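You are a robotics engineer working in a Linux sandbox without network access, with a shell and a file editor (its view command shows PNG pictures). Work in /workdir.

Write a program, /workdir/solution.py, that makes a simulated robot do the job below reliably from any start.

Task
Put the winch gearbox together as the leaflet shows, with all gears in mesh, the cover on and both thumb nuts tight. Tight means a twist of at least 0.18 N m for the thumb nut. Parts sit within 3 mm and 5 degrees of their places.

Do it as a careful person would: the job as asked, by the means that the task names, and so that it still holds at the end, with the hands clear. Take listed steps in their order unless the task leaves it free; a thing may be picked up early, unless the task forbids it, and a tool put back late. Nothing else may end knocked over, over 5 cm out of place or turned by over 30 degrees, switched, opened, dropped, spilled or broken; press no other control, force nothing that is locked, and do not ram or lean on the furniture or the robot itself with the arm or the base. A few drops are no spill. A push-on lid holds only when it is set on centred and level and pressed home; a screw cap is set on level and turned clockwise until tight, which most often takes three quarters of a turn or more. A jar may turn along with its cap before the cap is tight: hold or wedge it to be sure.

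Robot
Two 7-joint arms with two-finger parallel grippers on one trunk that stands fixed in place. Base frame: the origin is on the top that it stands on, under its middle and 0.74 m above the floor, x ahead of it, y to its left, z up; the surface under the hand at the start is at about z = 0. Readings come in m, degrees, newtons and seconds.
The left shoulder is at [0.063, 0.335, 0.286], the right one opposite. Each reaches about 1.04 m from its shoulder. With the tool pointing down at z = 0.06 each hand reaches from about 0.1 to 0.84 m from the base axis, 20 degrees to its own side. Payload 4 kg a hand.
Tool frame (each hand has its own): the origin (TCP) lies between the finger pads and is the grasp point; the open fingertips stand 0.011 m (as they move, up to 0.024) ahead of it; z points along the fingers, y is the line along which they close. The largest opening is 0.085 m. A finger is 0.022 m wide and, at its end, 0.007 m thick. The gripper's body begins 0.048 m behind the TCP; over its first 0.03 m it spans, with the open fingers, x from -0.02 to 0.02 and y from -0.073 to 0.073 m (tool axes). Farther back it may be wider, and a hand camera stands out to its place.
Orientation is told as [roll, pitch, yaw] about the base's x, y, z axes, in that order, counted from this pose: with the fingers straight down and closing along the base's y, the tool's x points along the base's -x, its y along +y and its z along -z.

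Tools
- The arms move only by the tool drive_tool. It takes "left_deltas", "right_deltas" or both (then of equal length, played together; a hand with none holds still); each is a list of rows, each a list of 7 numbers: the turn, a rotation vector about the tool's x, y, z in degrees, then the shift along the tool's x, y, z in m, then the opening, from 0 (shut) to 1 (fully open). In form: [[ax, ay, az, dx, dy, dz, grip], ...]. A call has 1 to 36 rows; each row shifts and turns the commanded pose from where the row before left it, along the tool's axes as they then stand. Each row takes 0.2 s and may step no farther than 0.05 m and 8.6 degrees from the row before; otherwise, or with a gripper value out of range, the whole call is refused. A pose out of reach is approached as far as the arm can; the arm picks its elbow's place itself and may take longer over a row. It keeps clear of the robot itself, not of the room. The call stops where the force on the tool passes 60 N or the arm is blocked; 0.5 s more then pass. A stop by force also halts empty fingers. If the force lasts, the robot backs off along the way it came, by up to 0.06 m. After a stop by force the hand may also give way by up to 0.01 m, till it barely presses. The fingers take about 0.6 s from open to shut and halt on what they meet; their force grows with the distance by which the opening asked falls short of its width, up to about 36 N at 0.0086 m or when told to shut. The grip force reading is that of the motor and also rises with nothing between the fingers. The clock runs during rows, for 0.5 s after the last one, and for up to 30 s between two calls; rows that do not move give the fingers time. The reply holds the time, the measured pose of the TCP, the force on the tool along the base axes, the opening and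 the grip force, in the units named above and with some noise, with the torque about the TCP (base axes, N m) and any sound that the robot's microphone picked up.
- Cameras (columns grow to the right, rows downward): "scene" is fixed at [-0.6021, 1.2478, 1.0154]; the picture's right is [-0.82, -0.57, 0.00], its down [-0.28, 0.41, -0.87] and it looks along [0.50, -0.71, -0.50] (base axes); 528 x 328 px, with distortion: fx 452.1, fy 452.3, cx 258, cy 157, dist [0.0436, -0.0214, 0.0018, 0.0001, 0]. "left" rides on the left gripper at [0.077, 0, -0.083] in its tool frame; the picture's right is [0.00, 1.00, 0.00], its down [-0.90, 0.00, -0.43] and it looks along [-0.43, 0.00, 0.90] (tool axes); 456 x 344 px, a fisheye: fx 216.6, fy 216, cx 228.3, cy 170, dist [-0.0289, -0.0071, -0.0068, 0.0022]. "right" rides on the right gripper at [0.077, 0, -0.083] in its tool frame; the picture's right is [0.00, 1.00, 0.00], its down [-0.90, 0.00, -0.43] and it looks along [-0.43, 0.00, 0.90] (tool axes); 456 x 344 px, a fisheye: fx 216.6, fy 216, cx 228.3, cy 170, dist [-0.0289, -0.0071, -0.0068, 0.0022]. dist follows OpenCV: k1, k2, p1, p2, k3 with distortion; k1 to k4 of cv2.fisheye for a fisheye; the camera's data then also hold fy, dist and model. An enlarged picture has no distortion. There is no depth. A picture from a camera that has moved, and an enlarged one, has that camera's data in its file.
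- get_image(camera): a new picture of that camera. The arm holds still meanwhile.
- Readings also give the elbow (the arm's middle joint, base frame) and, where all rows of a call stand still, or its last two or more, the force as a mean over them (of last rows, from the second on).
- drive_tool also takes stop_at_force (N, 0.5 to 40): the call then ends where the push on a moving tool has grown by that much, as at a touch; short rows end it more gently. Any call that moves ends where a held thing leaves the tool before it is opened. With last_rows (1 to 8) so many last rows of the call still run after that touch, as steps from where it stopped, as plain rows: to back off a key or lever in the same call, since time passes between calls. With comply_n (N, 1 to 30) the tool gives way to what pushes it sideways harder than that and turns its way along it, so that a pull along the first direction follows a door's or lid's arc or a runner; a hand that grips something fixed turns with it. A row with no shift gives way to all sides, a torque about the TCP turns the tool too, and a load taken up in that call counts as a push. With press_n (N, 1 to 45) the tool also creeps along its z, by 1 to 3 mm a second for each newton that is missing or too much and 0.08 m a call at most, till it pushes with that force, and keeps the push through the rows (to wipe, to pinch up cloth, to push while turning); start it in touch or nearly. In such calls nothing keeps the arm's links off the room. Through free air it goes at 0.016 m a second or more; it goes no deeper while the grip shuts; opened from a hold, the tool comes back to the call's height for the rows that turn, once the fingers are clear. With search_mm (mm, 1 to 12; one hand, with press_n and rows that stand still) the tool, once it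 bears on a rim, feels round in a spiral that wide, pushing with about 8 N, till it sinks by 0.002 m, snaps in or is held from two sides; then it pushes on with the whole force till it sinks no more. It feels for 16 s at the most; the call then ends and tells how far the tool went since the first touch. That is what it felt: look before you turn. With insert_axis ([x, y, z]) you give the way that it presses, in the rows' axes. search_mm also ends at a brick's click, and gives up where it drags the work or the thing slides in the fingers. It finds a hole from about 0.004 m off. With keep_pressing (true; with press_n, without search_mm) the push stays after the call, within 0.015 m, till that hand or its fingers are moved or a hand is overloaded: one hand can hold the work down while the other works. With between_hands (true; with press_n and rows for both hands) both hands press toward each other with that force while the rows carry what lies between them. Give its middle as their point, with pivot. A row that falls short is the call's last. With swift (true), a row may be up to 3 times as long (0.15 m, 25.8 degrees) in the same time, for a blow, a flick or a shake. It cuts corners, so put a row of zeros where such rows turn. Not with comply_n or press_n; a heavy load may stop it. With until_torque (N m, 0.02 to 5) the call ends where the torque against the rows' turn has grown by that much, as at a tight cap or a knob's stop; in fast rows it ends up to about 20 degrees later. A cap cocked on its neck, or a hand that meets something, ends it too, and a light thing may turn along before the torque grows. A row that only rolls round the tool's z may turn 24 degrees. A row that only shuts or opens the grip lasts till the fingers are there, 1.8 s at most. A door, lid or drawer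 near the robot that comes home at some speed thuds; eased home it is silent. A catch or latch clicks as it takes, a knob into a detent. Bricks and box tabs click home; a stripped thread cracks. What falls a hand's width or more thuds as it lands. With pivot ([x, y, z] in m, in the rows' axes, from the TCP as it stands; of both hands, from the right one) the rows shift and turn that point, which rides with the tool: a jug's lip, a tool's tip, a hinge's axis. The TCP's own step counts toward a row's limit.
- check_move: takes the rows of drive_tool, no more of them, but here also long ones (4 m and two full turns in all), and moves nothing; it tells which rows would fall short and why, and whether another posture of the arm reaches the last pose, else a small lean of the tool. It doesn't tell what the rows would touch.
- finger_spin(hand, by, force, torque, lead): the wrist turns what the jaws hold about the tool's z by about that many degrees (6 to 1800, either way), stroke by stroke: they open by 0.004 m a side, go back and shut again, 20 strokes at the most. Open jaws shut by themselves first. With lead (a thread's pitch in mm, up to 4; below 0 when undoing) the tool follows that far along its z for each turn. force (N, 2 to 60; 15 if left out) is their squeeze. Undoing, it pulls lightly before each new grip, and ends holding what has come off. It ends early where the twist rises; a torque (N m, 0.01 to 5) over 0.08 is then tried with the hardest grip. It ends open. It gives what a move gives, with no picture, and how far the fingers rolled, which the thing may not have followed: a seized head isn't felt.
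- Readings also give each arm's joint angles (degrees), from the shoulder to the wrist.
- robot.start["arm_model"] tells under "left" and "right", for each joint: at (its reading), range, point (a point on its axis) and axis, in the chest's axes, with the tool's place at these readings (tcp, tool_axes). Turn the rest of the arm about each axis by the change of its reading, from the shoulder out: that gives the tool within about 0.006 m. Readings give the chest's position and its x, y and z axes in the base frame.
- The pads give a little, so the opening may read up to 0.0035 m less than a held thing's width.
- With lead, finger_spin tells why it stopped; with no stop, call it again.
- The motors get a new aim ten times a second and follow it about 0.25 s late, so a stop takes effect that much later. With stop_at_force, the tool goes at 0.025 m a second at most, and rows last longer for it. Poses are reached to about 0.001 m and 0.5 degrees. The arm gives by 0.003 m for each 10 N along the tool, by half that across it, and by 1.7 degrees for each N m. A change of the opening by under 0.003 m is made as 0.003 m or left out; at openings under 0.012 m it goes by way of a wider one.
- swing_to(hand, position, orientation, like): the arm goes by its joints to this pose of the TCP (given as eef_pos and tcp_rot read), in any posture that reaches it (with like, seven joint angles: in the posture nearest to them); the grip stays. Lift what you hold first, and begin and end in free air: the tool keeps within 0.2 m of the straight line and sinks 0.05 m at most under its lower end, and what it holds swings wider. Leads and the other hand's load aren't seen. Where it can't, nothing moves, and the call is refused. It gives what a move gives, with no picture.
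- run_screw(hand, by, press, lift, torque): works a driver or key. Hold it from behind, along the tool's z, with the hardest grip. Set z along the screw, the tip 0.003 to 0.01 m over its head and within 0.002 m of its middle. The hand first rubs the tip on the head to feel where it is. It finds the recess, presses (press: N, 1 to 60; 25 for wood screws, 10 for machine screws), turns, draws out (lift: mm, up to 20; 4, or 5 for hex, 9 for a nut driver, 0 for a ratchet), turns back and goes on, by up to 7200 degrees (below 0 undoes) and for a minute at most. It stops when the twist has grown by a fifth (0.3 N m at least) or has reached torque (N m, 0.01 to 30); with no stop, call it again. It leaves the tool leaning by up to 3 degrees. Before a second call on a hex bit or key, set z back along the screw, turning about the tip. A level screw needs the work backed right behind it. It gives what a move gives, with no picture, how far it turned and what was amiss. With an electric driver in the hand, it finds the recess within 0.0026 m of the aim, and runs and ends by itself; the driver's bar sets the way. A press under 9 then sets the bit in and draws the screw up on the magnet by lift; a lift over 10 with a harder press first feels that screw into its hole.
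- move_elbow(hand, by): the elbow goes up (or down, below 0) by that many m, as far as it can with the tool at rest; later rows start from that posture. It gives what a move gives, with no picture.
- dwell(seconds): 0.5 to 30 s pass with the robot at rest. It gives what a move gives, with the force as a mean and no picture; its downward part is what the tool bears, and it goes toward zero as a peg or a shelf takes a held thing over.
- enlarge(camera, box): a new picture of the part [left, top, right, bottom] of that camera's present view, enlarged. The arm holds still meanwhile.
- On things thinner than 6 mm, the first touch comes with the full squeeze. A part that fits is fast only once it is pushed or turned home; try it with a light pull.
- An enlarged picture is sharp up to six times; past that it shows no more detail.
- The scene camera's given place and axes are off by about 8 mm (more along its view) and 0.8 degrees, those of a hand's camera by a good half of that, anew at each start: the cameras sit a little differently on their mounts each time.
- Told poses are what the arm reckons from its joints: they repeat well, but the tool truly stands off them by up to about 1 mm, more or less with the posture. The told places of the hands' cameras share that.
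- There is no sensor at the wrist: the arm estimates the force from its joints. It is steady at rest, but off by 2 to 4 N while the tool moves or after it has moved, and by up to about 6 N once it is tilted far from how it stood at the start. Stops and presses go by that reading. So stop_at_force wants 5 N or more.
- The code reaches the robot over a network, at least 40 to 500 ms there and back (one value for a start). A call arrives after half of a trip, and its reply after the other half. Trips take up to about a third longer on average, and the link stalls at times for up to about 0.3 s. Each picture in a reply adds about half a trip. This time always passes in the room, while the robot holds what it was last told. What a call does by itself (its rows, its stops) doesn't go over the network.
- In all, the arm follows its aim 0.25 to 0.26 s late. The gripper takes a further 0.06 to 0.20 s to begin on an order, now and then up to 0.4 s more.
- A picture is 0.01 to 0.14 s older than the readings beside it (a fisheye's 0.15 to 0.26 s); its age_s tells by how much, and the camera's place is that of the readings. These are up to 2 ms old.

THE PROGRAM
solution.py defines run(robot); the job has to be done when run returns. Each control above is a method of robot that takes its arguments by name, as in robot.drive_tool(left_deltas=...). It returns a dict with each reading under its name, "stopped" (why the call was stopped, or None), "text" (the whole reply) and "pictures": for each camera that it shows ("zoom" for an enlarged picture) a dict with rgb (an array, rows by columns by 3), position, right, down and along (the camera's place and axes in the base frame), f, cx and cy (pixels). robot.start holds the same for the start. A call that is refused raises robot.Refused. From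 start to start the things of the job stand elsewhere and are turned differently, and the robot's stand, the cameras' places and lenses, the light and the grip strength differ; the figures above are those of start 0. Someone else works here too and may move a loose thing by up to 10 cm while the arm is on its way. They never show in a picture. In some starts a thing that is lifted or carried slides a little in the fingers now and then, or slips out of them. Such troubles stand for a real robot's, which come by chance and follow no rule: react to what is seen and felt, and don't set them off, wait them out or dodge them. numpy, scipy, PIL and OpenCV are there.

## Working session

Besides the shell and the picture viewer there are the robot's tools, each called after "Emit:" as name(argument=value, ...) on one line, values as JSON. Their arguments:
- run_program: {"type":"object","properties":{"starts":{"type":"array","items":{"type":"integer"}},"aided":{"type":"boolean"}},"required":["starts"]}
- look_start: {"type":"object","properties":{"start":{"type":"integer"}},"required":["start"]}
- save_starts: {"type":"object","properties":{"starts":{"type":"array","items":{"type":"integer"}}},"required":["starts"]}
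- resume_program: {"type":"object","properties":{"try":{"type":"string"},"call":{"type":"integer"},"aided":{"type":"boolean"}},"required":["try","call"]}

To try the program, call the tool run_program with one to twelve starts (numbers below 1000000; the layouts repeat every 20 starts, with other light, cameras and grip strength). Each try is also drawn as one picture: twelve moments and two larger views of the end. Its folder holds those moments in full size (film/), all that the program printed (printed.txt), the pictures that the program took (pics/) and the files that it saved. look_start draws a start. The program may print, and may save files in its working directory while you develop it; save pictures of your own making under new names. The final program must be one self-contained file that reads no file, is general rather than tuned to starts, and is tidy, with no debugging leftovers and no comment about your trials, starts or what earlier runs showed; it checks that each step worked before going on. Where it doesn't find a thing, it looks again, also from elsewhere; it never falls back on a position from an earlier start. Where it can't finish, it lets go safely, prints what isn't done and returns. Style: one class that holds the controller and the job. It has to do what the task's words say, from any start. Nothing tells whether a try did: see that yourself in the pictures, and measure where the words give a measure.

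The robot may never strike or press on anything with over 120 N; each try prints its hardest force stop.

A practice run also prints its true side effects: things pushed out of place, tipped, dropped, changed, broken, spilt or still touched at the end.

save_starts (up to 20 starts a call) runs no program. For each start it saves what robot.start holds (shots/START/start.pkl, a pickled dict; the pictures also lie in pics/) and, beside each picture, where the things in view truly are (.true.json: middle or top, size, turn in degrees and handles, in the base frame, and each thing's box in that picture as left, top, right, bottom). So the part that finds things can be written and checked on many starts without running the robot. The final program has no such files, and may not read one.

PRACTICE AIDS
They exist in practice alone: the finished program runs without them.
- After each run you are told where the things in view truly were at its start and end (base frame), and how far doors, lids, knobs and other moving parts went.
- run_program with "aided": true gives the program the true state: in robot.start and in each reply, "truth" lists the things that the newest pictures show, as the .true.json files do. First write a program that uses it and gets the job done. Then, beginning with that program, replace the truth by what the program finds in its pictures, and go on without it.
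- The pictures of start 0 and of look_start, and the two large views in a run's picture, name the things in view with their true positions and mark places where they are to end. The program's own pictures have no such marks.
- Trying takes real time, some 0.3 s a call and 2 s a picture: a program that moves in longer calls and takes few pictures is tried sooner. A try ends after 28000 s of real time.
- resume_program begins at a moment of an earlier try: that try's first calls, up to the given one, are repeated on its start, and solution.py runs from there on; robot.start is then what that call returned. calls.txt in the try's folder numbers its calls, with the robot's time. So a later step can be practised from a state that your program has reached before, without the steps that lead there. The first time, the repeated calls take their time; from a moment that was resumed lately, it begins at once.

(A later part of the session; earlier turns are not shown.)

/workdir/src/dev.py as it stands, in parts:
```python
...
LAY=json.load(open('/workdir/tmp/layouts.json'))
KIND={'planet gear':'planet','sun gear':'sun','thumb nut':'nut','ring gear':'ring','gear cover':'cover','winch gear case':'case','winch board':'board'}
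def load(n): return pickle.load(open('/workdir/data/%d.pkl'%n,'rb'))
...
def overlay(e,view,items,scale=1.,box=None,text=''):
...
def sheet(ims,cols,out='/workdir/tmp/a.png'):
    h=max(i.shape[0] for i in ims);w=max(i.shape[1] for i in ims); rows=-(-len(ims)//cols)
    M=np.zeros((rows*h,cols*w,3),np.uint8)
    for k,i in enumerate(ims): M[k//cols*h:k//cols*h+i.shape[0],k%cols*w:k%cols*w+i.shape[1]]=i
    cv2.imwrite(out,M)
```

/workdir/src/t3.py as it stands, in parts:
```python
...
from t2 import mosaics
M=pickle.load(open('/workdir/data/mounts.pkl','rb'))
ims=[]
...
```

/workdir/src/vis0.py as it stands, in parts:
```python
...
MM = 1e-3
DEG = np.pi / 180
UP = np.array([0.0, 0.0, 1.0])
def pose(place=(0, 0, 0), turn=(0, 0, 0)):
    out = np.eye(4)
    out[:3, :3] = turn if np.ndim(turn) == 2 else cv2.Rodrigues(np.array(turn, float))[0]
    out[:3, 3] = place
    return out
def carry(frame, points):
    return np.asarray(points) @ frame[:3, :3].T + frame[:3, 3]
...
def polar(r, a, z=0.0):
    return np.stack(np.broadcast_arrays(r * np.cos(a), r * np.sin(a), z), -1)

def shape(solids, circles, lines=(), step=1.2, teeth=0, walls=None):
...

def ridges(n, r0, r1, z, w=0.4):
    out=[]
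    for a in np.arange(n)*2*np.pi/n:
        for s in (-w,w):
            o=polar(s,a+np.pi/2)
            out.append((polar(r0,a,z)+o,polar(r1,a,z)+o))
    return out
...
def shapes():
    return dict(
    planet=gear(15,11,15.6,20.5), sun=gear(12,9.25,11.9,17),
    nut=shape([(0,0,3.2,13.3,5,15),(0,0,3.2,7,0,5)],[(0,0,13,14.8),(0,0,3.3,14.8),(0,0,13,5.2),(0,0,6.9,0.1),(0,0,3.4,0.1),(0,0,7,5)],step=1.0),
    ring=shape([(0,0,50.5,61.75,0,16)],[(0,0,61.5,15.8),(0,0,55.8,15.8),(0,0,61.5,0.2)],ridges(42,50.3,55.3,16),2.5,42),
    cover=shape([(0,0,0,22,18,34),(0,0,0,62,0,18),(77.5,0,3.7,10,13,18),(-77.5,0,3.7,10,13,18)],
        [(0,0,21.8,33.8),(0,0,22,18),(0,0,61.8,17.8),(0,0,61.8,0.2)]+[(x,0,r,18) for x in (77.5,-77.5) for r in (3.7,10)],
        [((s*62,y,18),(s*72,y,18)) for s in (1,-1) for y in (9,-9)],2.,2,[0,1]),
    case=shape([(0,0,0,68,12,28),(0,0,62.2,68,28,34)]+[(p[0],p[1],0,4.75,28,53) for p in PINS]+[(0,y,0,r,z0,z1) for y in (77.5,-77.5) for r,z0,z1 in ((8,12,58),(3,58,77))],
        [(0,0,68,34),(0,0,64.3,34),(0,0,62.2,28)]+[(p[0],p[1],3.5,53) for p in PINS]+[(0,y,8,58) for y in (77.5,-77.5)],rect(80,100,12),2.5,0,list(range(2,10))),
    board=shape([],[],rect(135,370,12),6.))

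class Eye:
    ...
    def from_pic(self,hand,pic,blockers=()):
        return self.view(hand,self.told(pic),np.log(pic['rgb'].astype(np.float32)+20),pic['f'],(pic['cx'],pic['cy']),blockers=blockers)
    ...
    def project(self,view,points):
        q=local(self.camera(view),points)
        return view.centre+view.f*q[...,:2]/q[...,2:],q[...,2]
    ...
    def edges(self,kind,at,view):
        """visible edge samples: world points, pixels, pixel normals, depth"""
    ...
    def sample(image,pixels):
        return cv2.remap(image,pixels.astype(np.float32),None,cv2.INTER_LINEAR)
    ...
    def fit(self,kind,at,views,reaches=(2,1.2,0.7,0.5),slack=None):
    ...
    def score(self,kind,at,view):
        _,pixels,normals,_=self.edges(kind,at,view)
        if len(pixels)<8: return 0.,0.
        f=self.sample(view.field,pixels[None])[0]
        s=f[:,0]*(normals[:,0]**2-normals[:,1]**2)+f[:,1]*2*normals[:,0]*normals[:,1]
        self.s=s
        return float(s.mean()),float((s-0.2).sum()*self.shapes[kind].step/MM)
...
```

View /workdir/tmp/a.png

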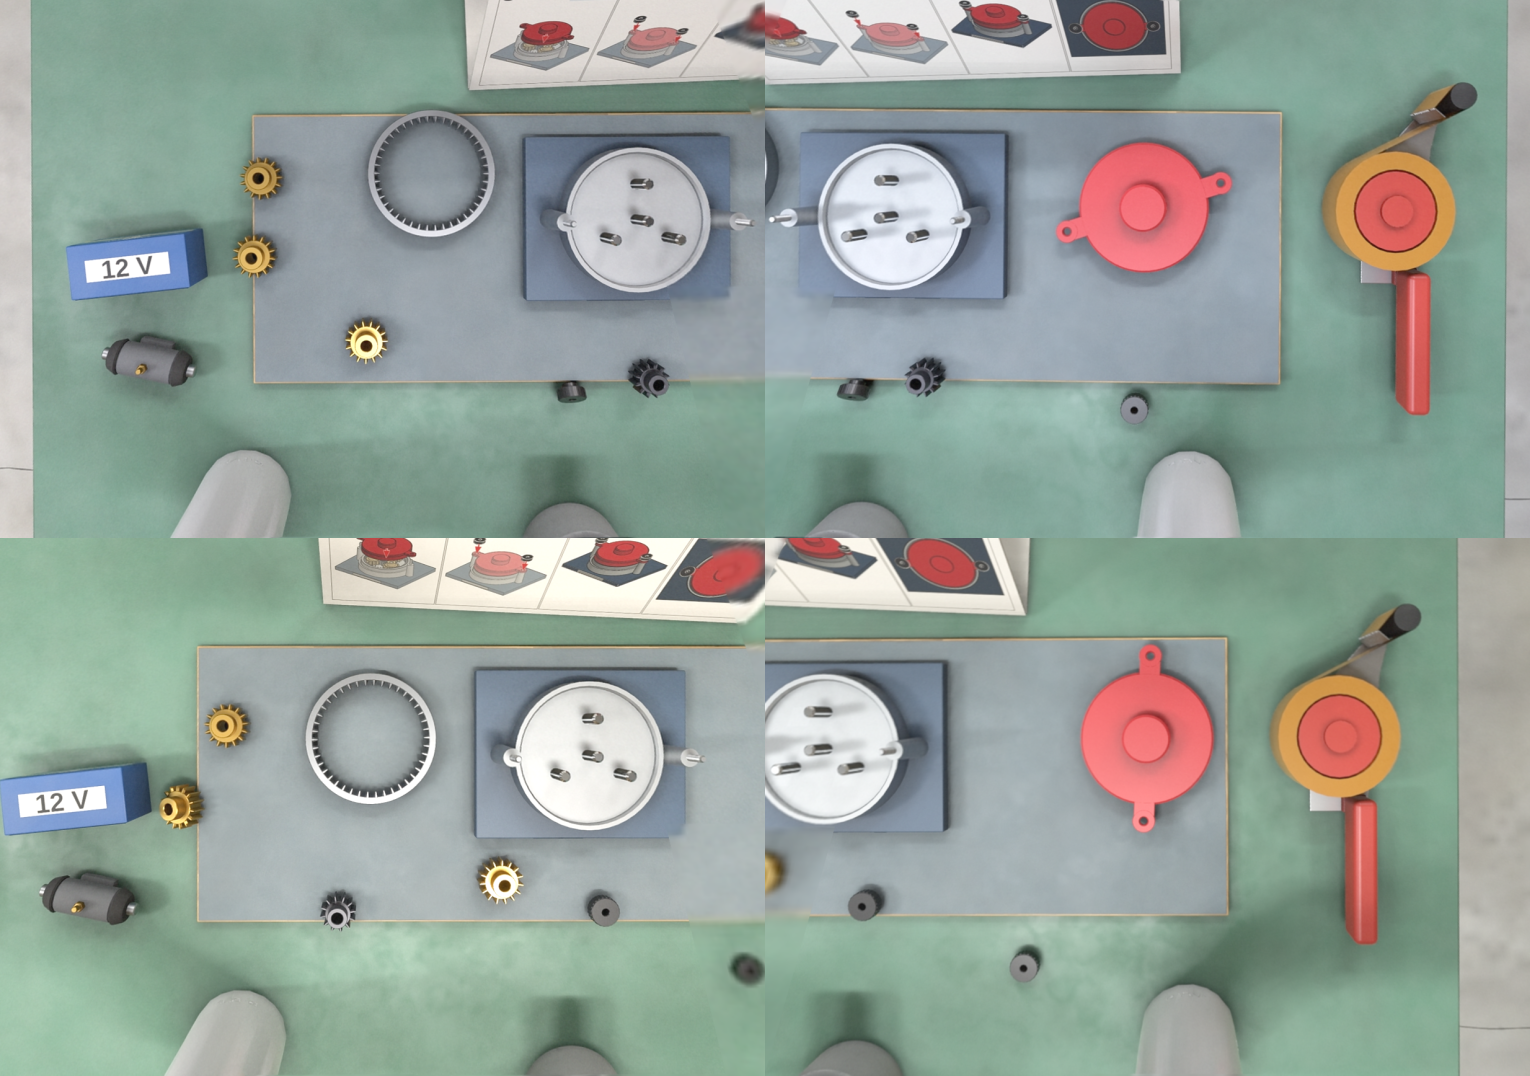

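```bash
cd /workdir/src; cat > t4.py <<'E'
from vis0 import *
from dev import *
M=pickle.load(open('/workdir/data/mounts.pkl','rb'))
ims={}
for n in range(20,40):
    L=load(n)
    for l in L:
        if l['tag'] in('thumb nut','sun gear','planet gear'):
            P=l.get('P'); t=min(LAY[n-20],key=lambda t:np.linalg.norm(np.array(t['centre'])-P))
            im=cv2.resize((255*(l['pic']['rgb']/255.)**0.7).astype(np.uint8)[...,::-1],(190,190),interpolation=cv2.INTER_AREA)
            cv2.putText(im,'%d %d'%(n,t['tilt']),(3,12),0,0.42,(0,255,255))
            ims.setdefault(l['tag'],[]).append(im)
print({k:len(v) for k,v in ims.items()})
sheet(ims['thumb nut'],8)
sheet(ims['sun gear']+ims['planet gear'],8,'/workdir/tmp/b.png')
E
python3 t4.py; python3 - <<'E'
import pickle
s=pickle.load(open('/workdir/shots/0/start.pkl','rb'))
print(s.keys()); print(s['arm_model'])
E
```

```text
{'sun gear': 20, 'thumb nut': 40, 'planet gear': 14}
dict_keys(['stopped', 'text', 'clock', 'left_eef_pos', 'left_tcp_rot', 'left_wrist_force', 'left_torque', 'left_finger_gap', 'left_gripper_force', 'left_joint angles', 'left_elbow', 'right_eef_pos', 'right_tcp_rot', 'right_wrist_force', 'right_torque', 'right_finger_gap', 'right_gripper_force', 'right_joint angles', 'right_elbow', 'chest position', 'chest axes', 'pictures', 'arm_model'])
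{'left': {'at': [29.73, 23.62, 57.7, 90.09, -20.26, 77.51, -149.84], 'range': [[-175.0, 175.0], [-126.0, 126.0], [-175.0, 175.0], [2.0, 145.0], [-175.0, 175.0], [-117.0, 117.0], [-175.0, 175.0]], 'point': [[0.06, 0.33, -0.1283], [0.0627, 0.3347, 0.0], [0.139, 0.2984, 0.1928], [0.2148, 0.2512, 0.3834], [0.3933, 0.3483, 0.3363], [0.4827, 0.4002, 0.3135], [0.4829, 0.4002, 0.146]], 'axis': [[0.0, 0.0, -1.0], [0.4959, 0.8684, 0.0], [0.3479, -0.1987, 0.9162], [-0.4076, 0.8481, 0.3386], [0.8437, 0.4916, -0.2156], [-0.5033, 0.8641, 0.0005], [0.0004, 0.0007, -1.0]], 'slides': [False, False, False, False, False, False, False], 'tcp': [0.4829, 0.4003, 0.004], 'tool_axes': [[-1.0, -0.0011, -0.0004], [-0.0011, 1.0, 0.0007], [0.0004, 0.0007, -1.0]]}, 'right': {'at': [33.96, 15.61, -10.2, 85.25, 2.78, 79.39, 135.72], 'range': [[-175.0, 175.0], [-126.0, 126.0], [-175.0, 175.0], [2.0, 145.0], [-175.0, 175.0], [-117.0, 117.0], [-175.0, 175.0]], 'point': [[0.06, -0.33, -0.1283], [0.063, -0.3345, 0.0], [0.1135, -0.3081, 0.2027], [0.1561, -0.2719, 0.4056], [0.2983, -0.1242, 0.3675], [0.3727, -0.0514, 0.348], [0.3725, -0.0512, 0.1806]], 'axis': [[0.0, 0.0, 1.0], [-0.5586, 0.8294, 0.0], [-0.2232, -0.1503, -0.9631], [-0.6912, 0.7211, 0.0476], [-0.7034, -0.6865, 0.184], [-0.6984, 0.7157, 0.0001], [0.0, -0.0001, 1.0]], 'slides': [False, False, False, False, False, False, False], 'tcp': [0.3725, -0.0512, 0.0385], 'tool_axes': [[-1.0, -0.0004, 0.0], [-0.0004, 1.0, 0.0001], [0.0, 0.0001, -1.0]]}}
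```

View /workdir/tmp/a.png

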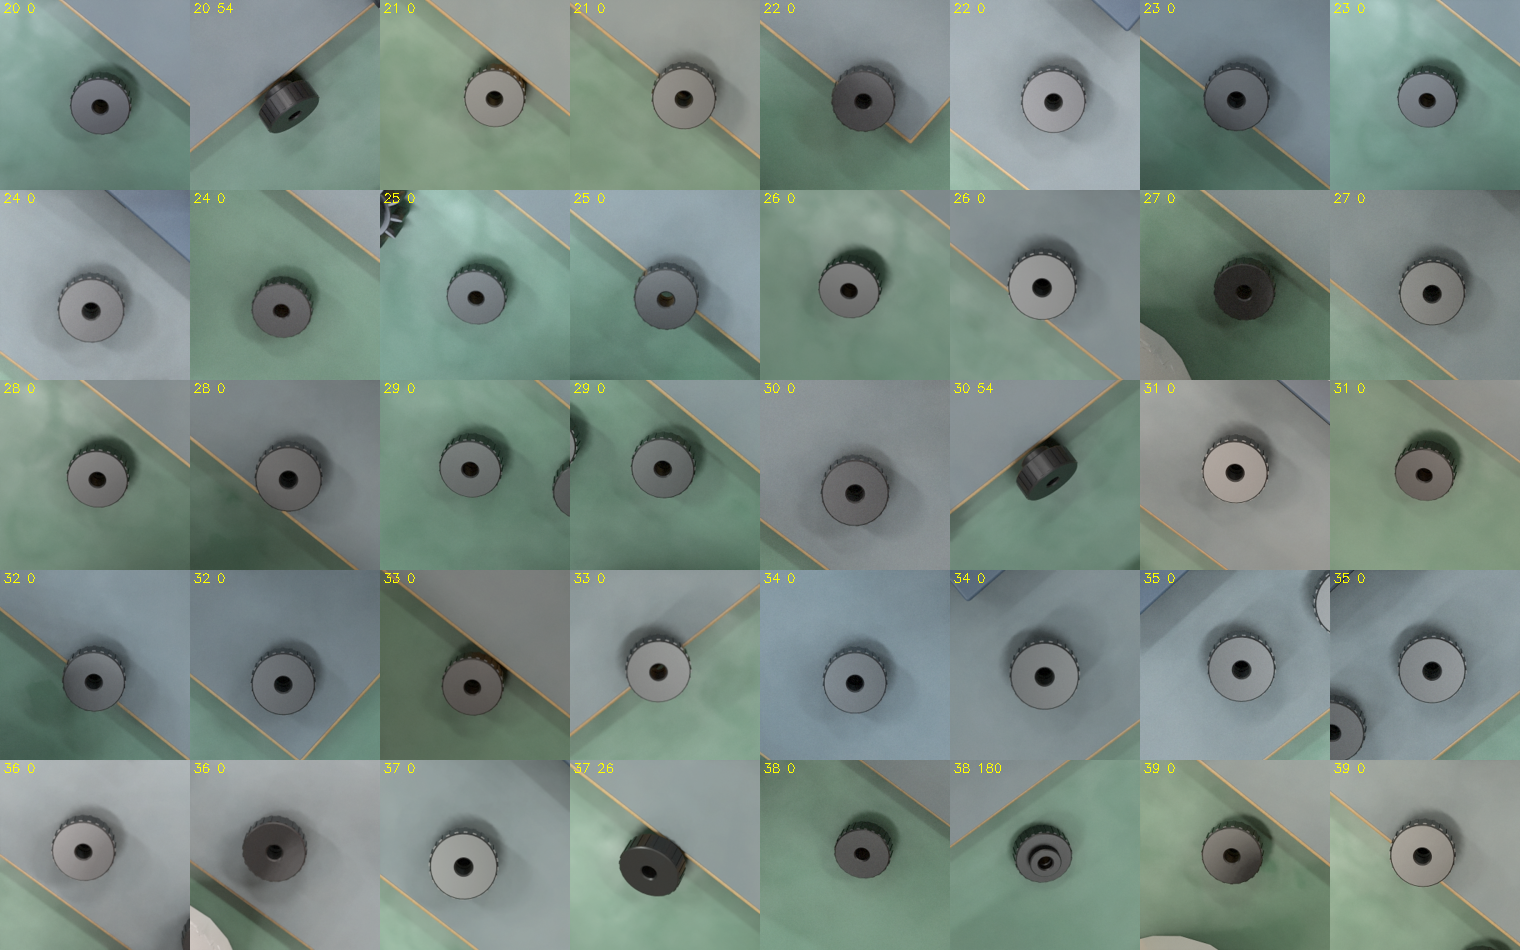

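View /workdir/tmp/b.png

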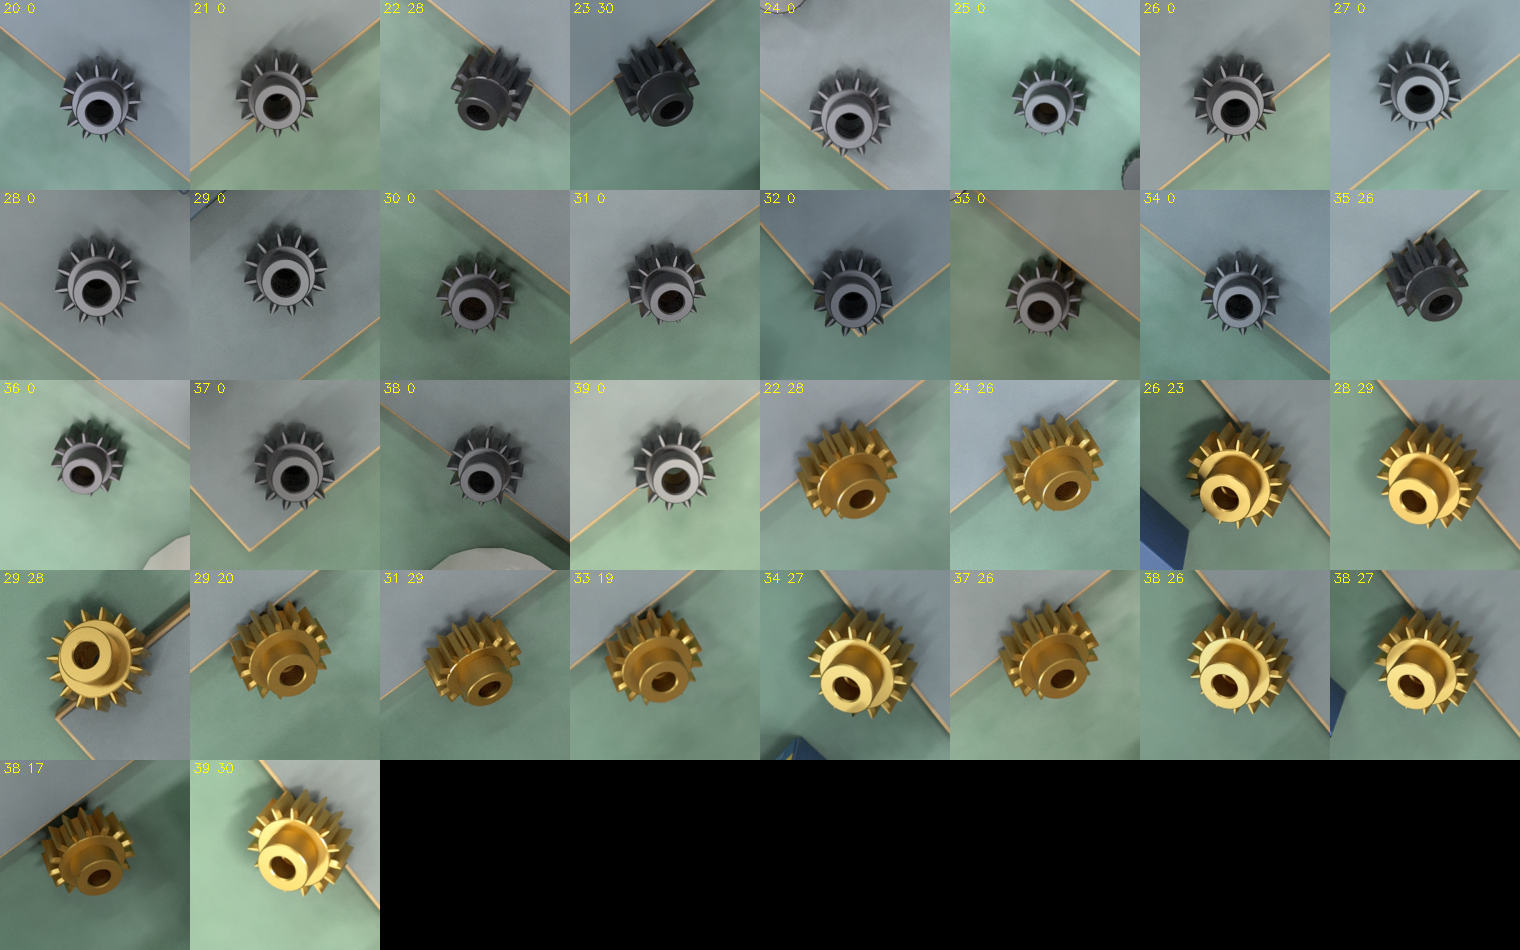

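```bash
cd /workdir/src; cat > t4.py <<'E'
from vis0 import *
from dev import *
ims=[]
for n,tag,k in ((29,'planet gear',0),(31,'planet gear',0),(39,'sun gear',0),(22,'sun gear',0),(30,'thumb nut',1),(38,'thumb nut',1)):
    l=[l for l in load(n) if l['tag']==tag][k]
    im=(255*(l['pic']['rgb']/255.)**0.6).astype(np.uint8)[70:390,70:390,::-1]
    ims.append(cv2.resize(im,(520,520),interpolation=cv2.INTER_CUBIC))
sheet(ims,3)
E
python3 t4.py
```

```text
(no output)
```

View /workdir/tmp/a.png

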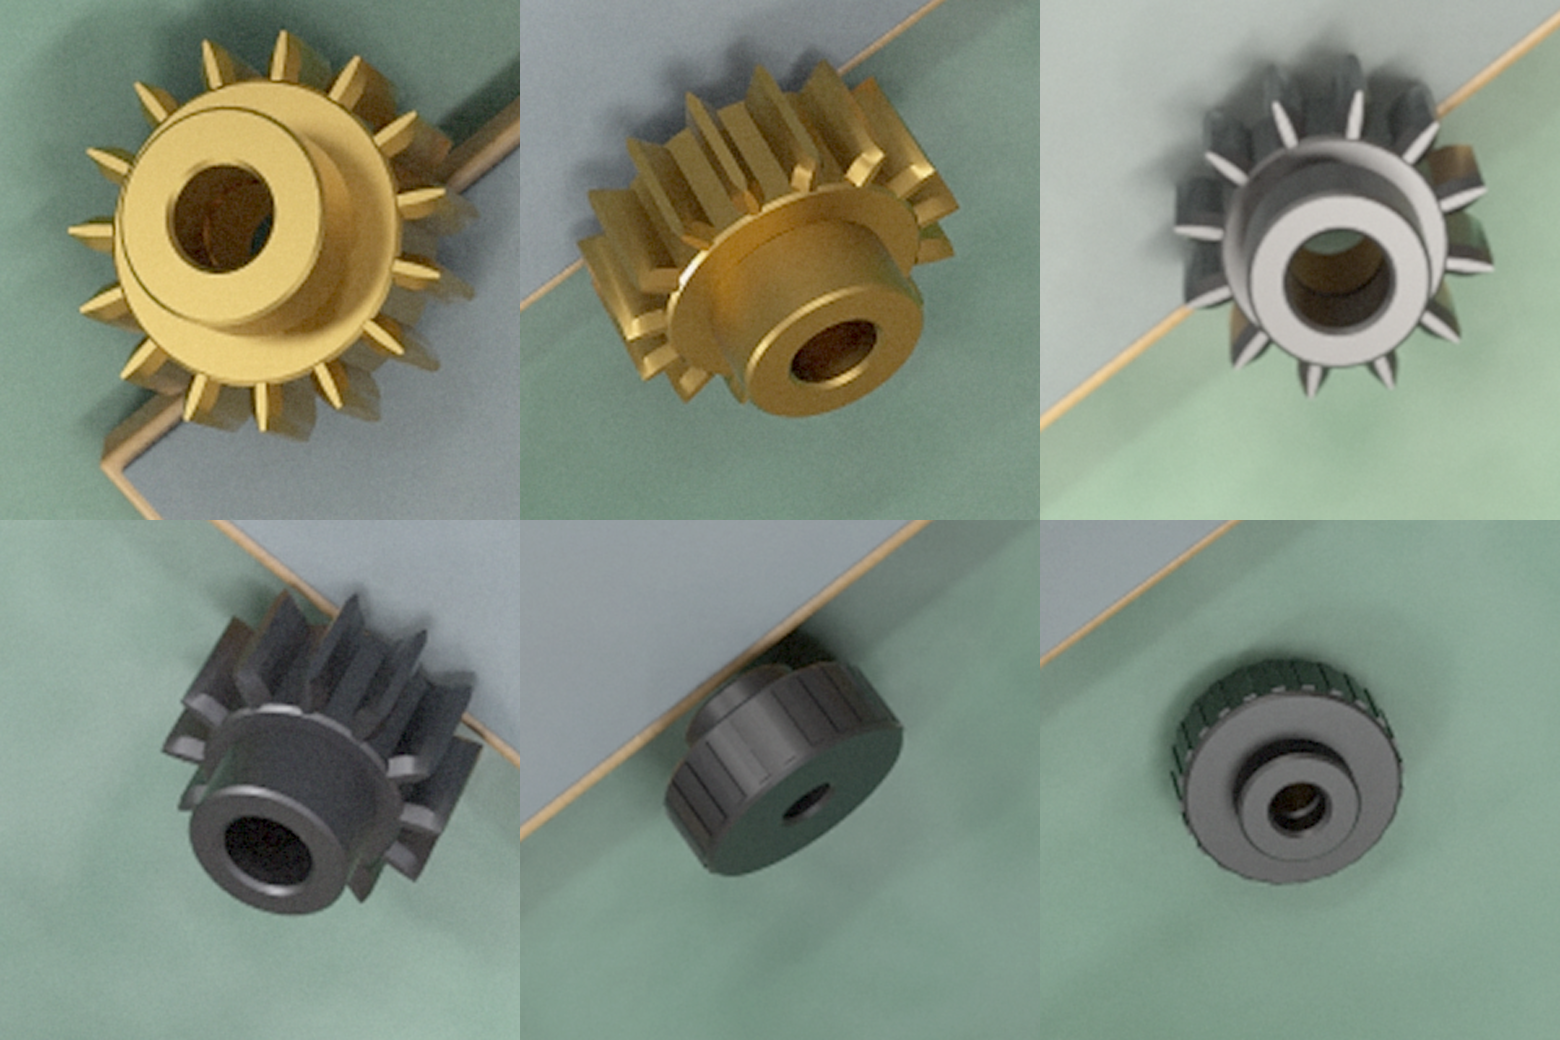

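```bash
cd /workdir/src; python3 - <<'E'
s=open('vis0.py').read()
a=s.index('def ridges'); b=s.index('PINS=')
s=s[:a]+'''def flanks(n, r0, w0, r1, w1, z):
    return [(polar(r0,a,z)+polar(s*w0,a+np.pi/2),polar(r1,a,z)+polar(s*w1,a+np.pi/2)) for a in np.arange(n)*2*np.pi/n for s in (-1,1)]
def gear(n, hub, root, tip):
    lines=flanks(n,root+0.5,0.7,tip-0.2,0.35,16)+flanks(n,root+0.5,1.6,tip-0.2,0.5,0)+[(polar(tip,a,1),polar(tip,a,15)) for a in np.arange(n)*2*np.pi/n]
    return shape([(0,0,5,hub,16,27),(0,0,5,root,0,16),(0,0,5,tip-2,1,15)],[(0,0,hub-0.2,26.8),(0,0,5.2,26.8),(0,0,hub,16),(0,0,root-0.2,15.8),(0,0,root-0.2,0.2),(0,0,5.3,0.2)],lines,1.2,n,[0])
'''+s[b:]
s=s.replace("ridges(42,50.3,55.3,16)","flanks(42,50.3,0.35,55.3,0.7,16)")
s=s.replace("[(0,0,68,34),(0,0,64.3,34),(0,0,62.2,28)]+[(p[0],p[1],3.5,53)","[(0,0,68.24,33.5),(0,0,64,33.3),(0,0,62.4,28.2)]+[(p[0],p[1],3.5,53.7)")
s+='''
    def search(self,kind,guesses,views,span,step,keep=4):
        line=np.arange(-span,span+step/2,step)
        shifts=np.stack(np.meshgrid(line,line,[0.]),-1).reshape(-1,3)
        fields=[cv2.GaussianBlur(v.field,(0,0),0.5*step*v.f/abs(self.project(v,guesses[0][:3,3])[1])) for v in views]
        found=[]
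        for at in guesses:
            total,count=np.zeros(len(shifts)),1
            for view,field in zip(views,fields):
                _,pixels,normals,_=self.edges(kind,at,view)
                if len(pixels):
                    slide=self.project(view,at[:3,3]+shifts)[0]-self.project(view,at[:3,3])[0]
                    total+=self.sample(field,pixels.astype(np.float32)+slide[:,None].astype(np.float32)).reshape(len(shifts),-1)@doubled(normals).ravel()
                    count+=len(pixels)
            found.append((total.max()/np.sqrt(count),pose(shifts[total.argmax()])@at))
        return [at for _,at in sorted(found,key=lambda f:-f[0])[:keep]]
    def guesses(self,kind,point,tilts):
        s=self.shapes[kind]; out=[]
        phases=np.arange(3)*2*np.pi/s.teeth/3 if s.teeth else [0]
        for tilt in np.radians(tilts):
            for lean in np.linspace(0,2*np.pi,max(1,round(24*np.sin(tilt))),endpoint=False):
                for phase in phases:
                    at=pose(turn=polar(tilt,lean))@pose(turn=UP*phase)
                    at[:3,3]=point-at[:3,2]*s.solids[:,5].max()/2
                    out.append(at)
        return out
def doubled(n): return np.stack([n[:,0]**2-n[:,1]**2,2*n[:,0]*n[:,1]],1).astype(np.float32)
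TILTS=(0,14,28,42,56,72,90,108,126,144,162,180)
'''
open('vis1.py','w').write(s)
E
cat > t5.py <<'E'
from vis1 import *
from dev import *
import time
M=pickle.load(open('/workdir/data/mounts.pkl','rb'))
ims=[]; rng=np.random.default_rng(0); obs={}
for n in range(20,40):
    L=load(n); e=Eye(); e.mount={h:M[n,h] for h in e.mount}
    for l in L:
        if l['tag'] in('thumb nut','sun gear','planet gear'):
            P=l['P']; T=min(LAY[n-20],key=lambda t:np.linalg.norm(np.array(t['centre'])-P)); true=KIND[l['tag']]
            v=e.from_pic(l['hand'],l['pic']); res={}; t=time.time()
            p0=np.array([P[0],P[1],0.018])+rng.normal(size=3)*[.002,.002,0]
            for kind in ('nut','sun','planet'):
                c=e.search(kind,e.guesses(kind,p0,TILTS),[v],0.010,0.001,6)
                c=[e.fit(kind,at,[v],(2,1.5,1.2,1,0.7,0.5),[4*MM,4*MM,8*MM]+[10*DEG]*3+[0]*6) for at in c]
                sc=[e.score(kind,at,v) for at in c]; k=int(np.argmax([s[1] for s in sc])); res[kind]=(sc[k],c[k],k)
            at=res[true][1]; mid=carry(at,[0,0,e.shapes[true].solids[:,5].max()/2])
            tilt=np.degrees(np.arccos(at[2,2]))
            print(n,true,T['tilt'],'tilt %.1f'%tilt,np.round((mid-P)/MM,1),'rank',res[true][2],' '.join('%s %.2f %3.0f'%(k,*r[0]) for k,r in res.items()),'%.1fs'%(time.time()-t),'BAD' if abs(tilt-T['tilt'])>5 or max(res,key=lambda k:res[k][0][1])!=true else '')
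            if abs(tilt-T['tilt'])<5: obs.setdefault(true,[]).append((at,n,l['hand'],L.index(l),T))
            if T['tilt']>0 or tilt>5: ims.append(overlay(e,v,[(true,at)],0.75,(60,60,400,400),text='%d %d'%(n,tilt)))
sheet(ims,6); pickle.dump(obs,open('/workdir/data/obs.pkl','wb'))
E
python3 t5.py
```

```text
20 sun 0 tilt 0.3 [2.  1.9 3. ] rank 0 nut 0.52  72 sun 0.79 248 planet 0.31  48 15.1s 
20 nut 0 tilt 3.1 [ 5.2  3.  10.8] rank 5 nut 0.74  89 sun 0.25  23 planet 0.23  18 10.5s 
20 nut 54 tilt 54.7 [ 1.7 -1.4  7.4] rank 0 nut 0.72  99 sun 0.47 125 planet 0.48 159 8.3s BAD
21 nut 0 tilt 2.8 [1.5 2.1 3.1] rank 5 nut 0.79  99 sun 0.42 104 planet 0.42 125 9.0s BAD
21 nut 0 tilt 16.8 [-2.5  0.1 -2.8] rank 5 nut 0.89  95 sun 0.25  21 planet 0.25  27 12.1s BAD
21 sun 0 tilt 0.5 [-0.1 -0.3  0.9] rank 4 nut 0.41  48 sun 0.77 240 planet 0.28  40 9.4s 
22 sun 28 tilt 26.2 [2.4 0.8 5.4] rank 4 nut 0.34  25 sun 0.58 172 planet 0.25  29 9.1s 
22 nut 0 tilt 1.3 [1.8 1.9 7.3] rank 2 nut 0.68  81 sun 0.27  35 planet 0.23  14 8.6s 
22 nut 0 tilt 13.6 [-0.9 -1.  -1. ] rank 2 nut 0.90  96 sun 0.24  20 planet 0.19  -6 11.4s BAD
22 planet 28 tilt 27.1 [ 0.9 -0.9  3.9] rank 0 nut 0.35  35 sun 0.29  40 planet 0.63 235 12.1s 
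23 nut 0 tilt 18.6 [-3.2 -0.2 -1.8] rank 4 nut 0.84  91 sun 0.26  29 planet 0.23  18 9.7s BAD
23 nut 0 tilt 3.1 [1.4 3.5 6.4] rank 4 nut 0.78  95 sun 0.22   9 planet 0.18 -13 10.6s Traceback (most recent call last):
  File "/workdir/src/t5.py", line 20, in <module>
    if abs(tilt-T['tilt'])<5: obs.setdefault(true,[]).append((at,n,l['hand'],L.index(l),T))
                                                                             ~~~~~~~^^^
ValueError: The truth value of an array with more than one element is ambiguous. Use a.any() or a.all()
```

View /workdir/tmp/a.png

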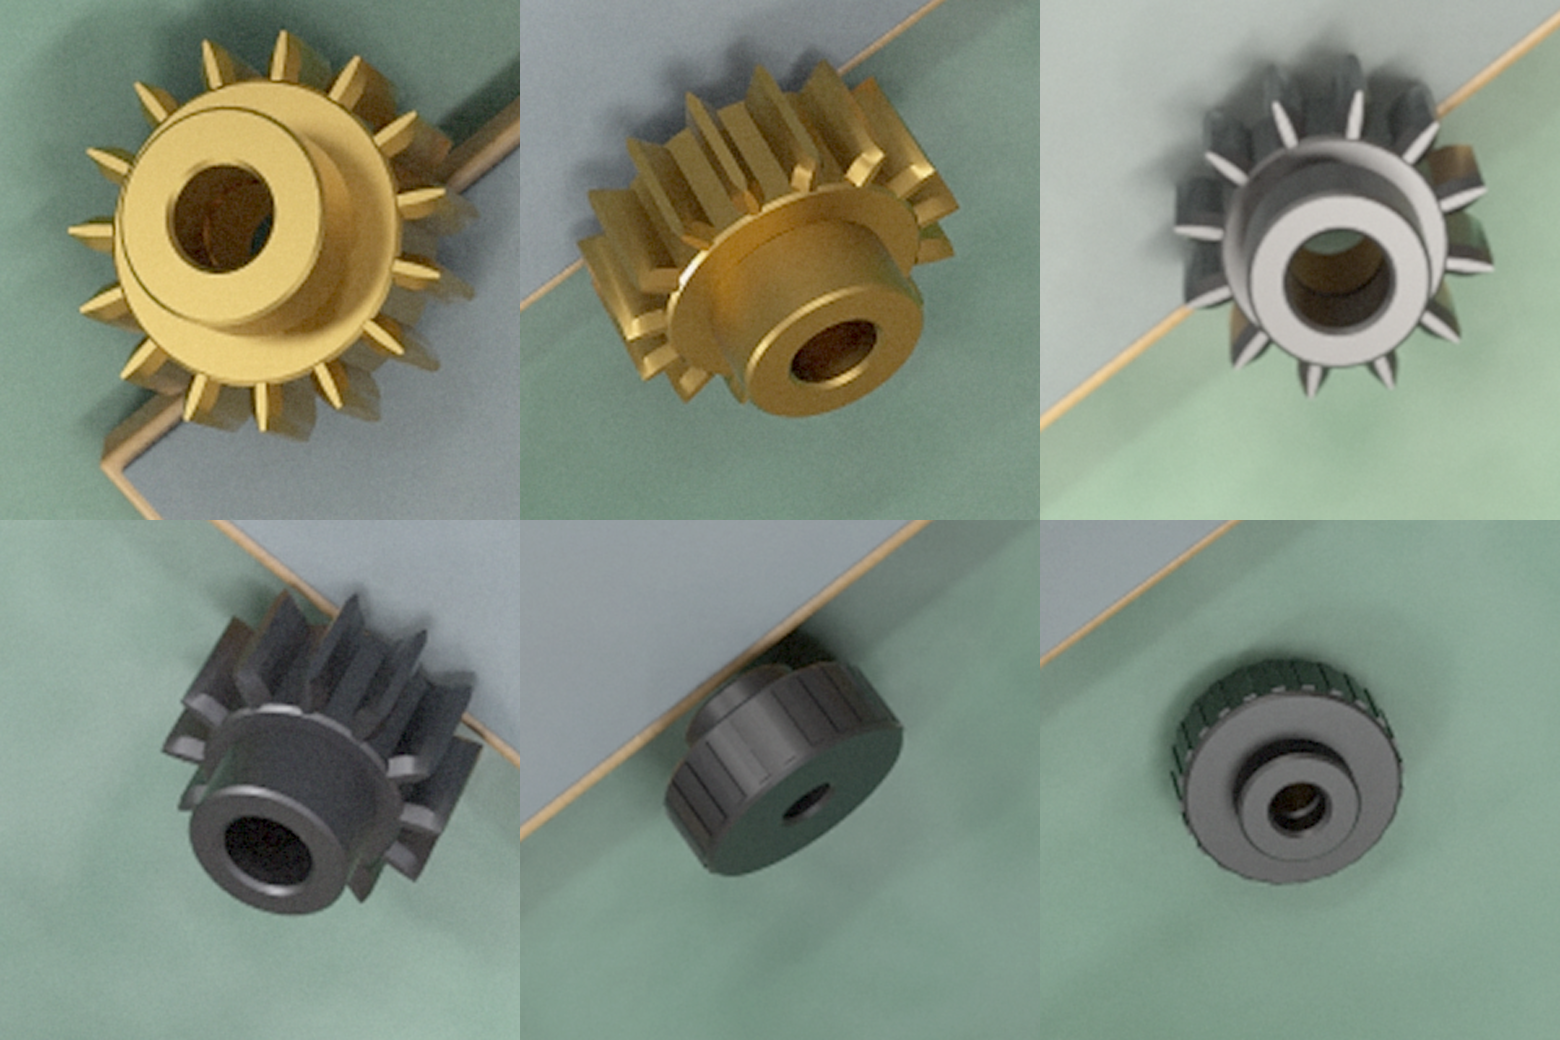

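```bash
cd /workdir; ls runs/010_start1 runs/010_start1/film runs/014_start1/film runs/009_start1/film | head -60; python3 - <<'E'
import cv2,glob,numpy as np
f=sorted(glob.glob('/workdir/runs/010_start1/film/*'))
print([cv2.imread(x).shape for x in f[:2]+f[-2:]])
E
```

```text
runs/009_start1/film:
00_9s.png
01_21s.png
02_28s.png
03_40s.png
04_53s.png
05_66s.png
06_71s.png
07_83s.png
08_97s.png
09_112s.png
10_119s.png
11_131s.png

runs/010_start1:
calls.txt
film
film.png
log.pkl
pics
printed.txt
solution.py

runs/010_start1/film:
00_9s.png
01_21s.png
02_40s.png
03_53s.png
04_66s.png
05_83s.png
06_97s.png
07_119s.png
08_136s.png
09_153s.png
10_179s.png
11_209s.png

runs/014_start1/film:
00_218s.png
01_251s.png
02_251s.png
03_264s.png
04_264s.png
05_279s.png
06_279s.png
07_296s.png
08_296s.png
09_313s.png
10_313s.png
11_326s.png
[(400, 640, 3), (400, 640, 3), (400, 640, 3), (400, 640, 3)]
```

```bash
cd /workdir; python3 - <<'E'
import cv2,glob,numpy as np
f=sorted(glob.glob('/workdir/runs/009_start1/film/*'))
ims=[cv2.resize(cv2.imread(f[i]),None,fx=1.25,fy=1.25,interpolation=cv2.INTER_CUBIC) for i in (1,3,8,10)]
cv2.imwrite('tmp/a.png',np.vstack([np.hstack(ims[:2]),np.hstack(ims[2:])]))
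E
```

```text
(no output)
```

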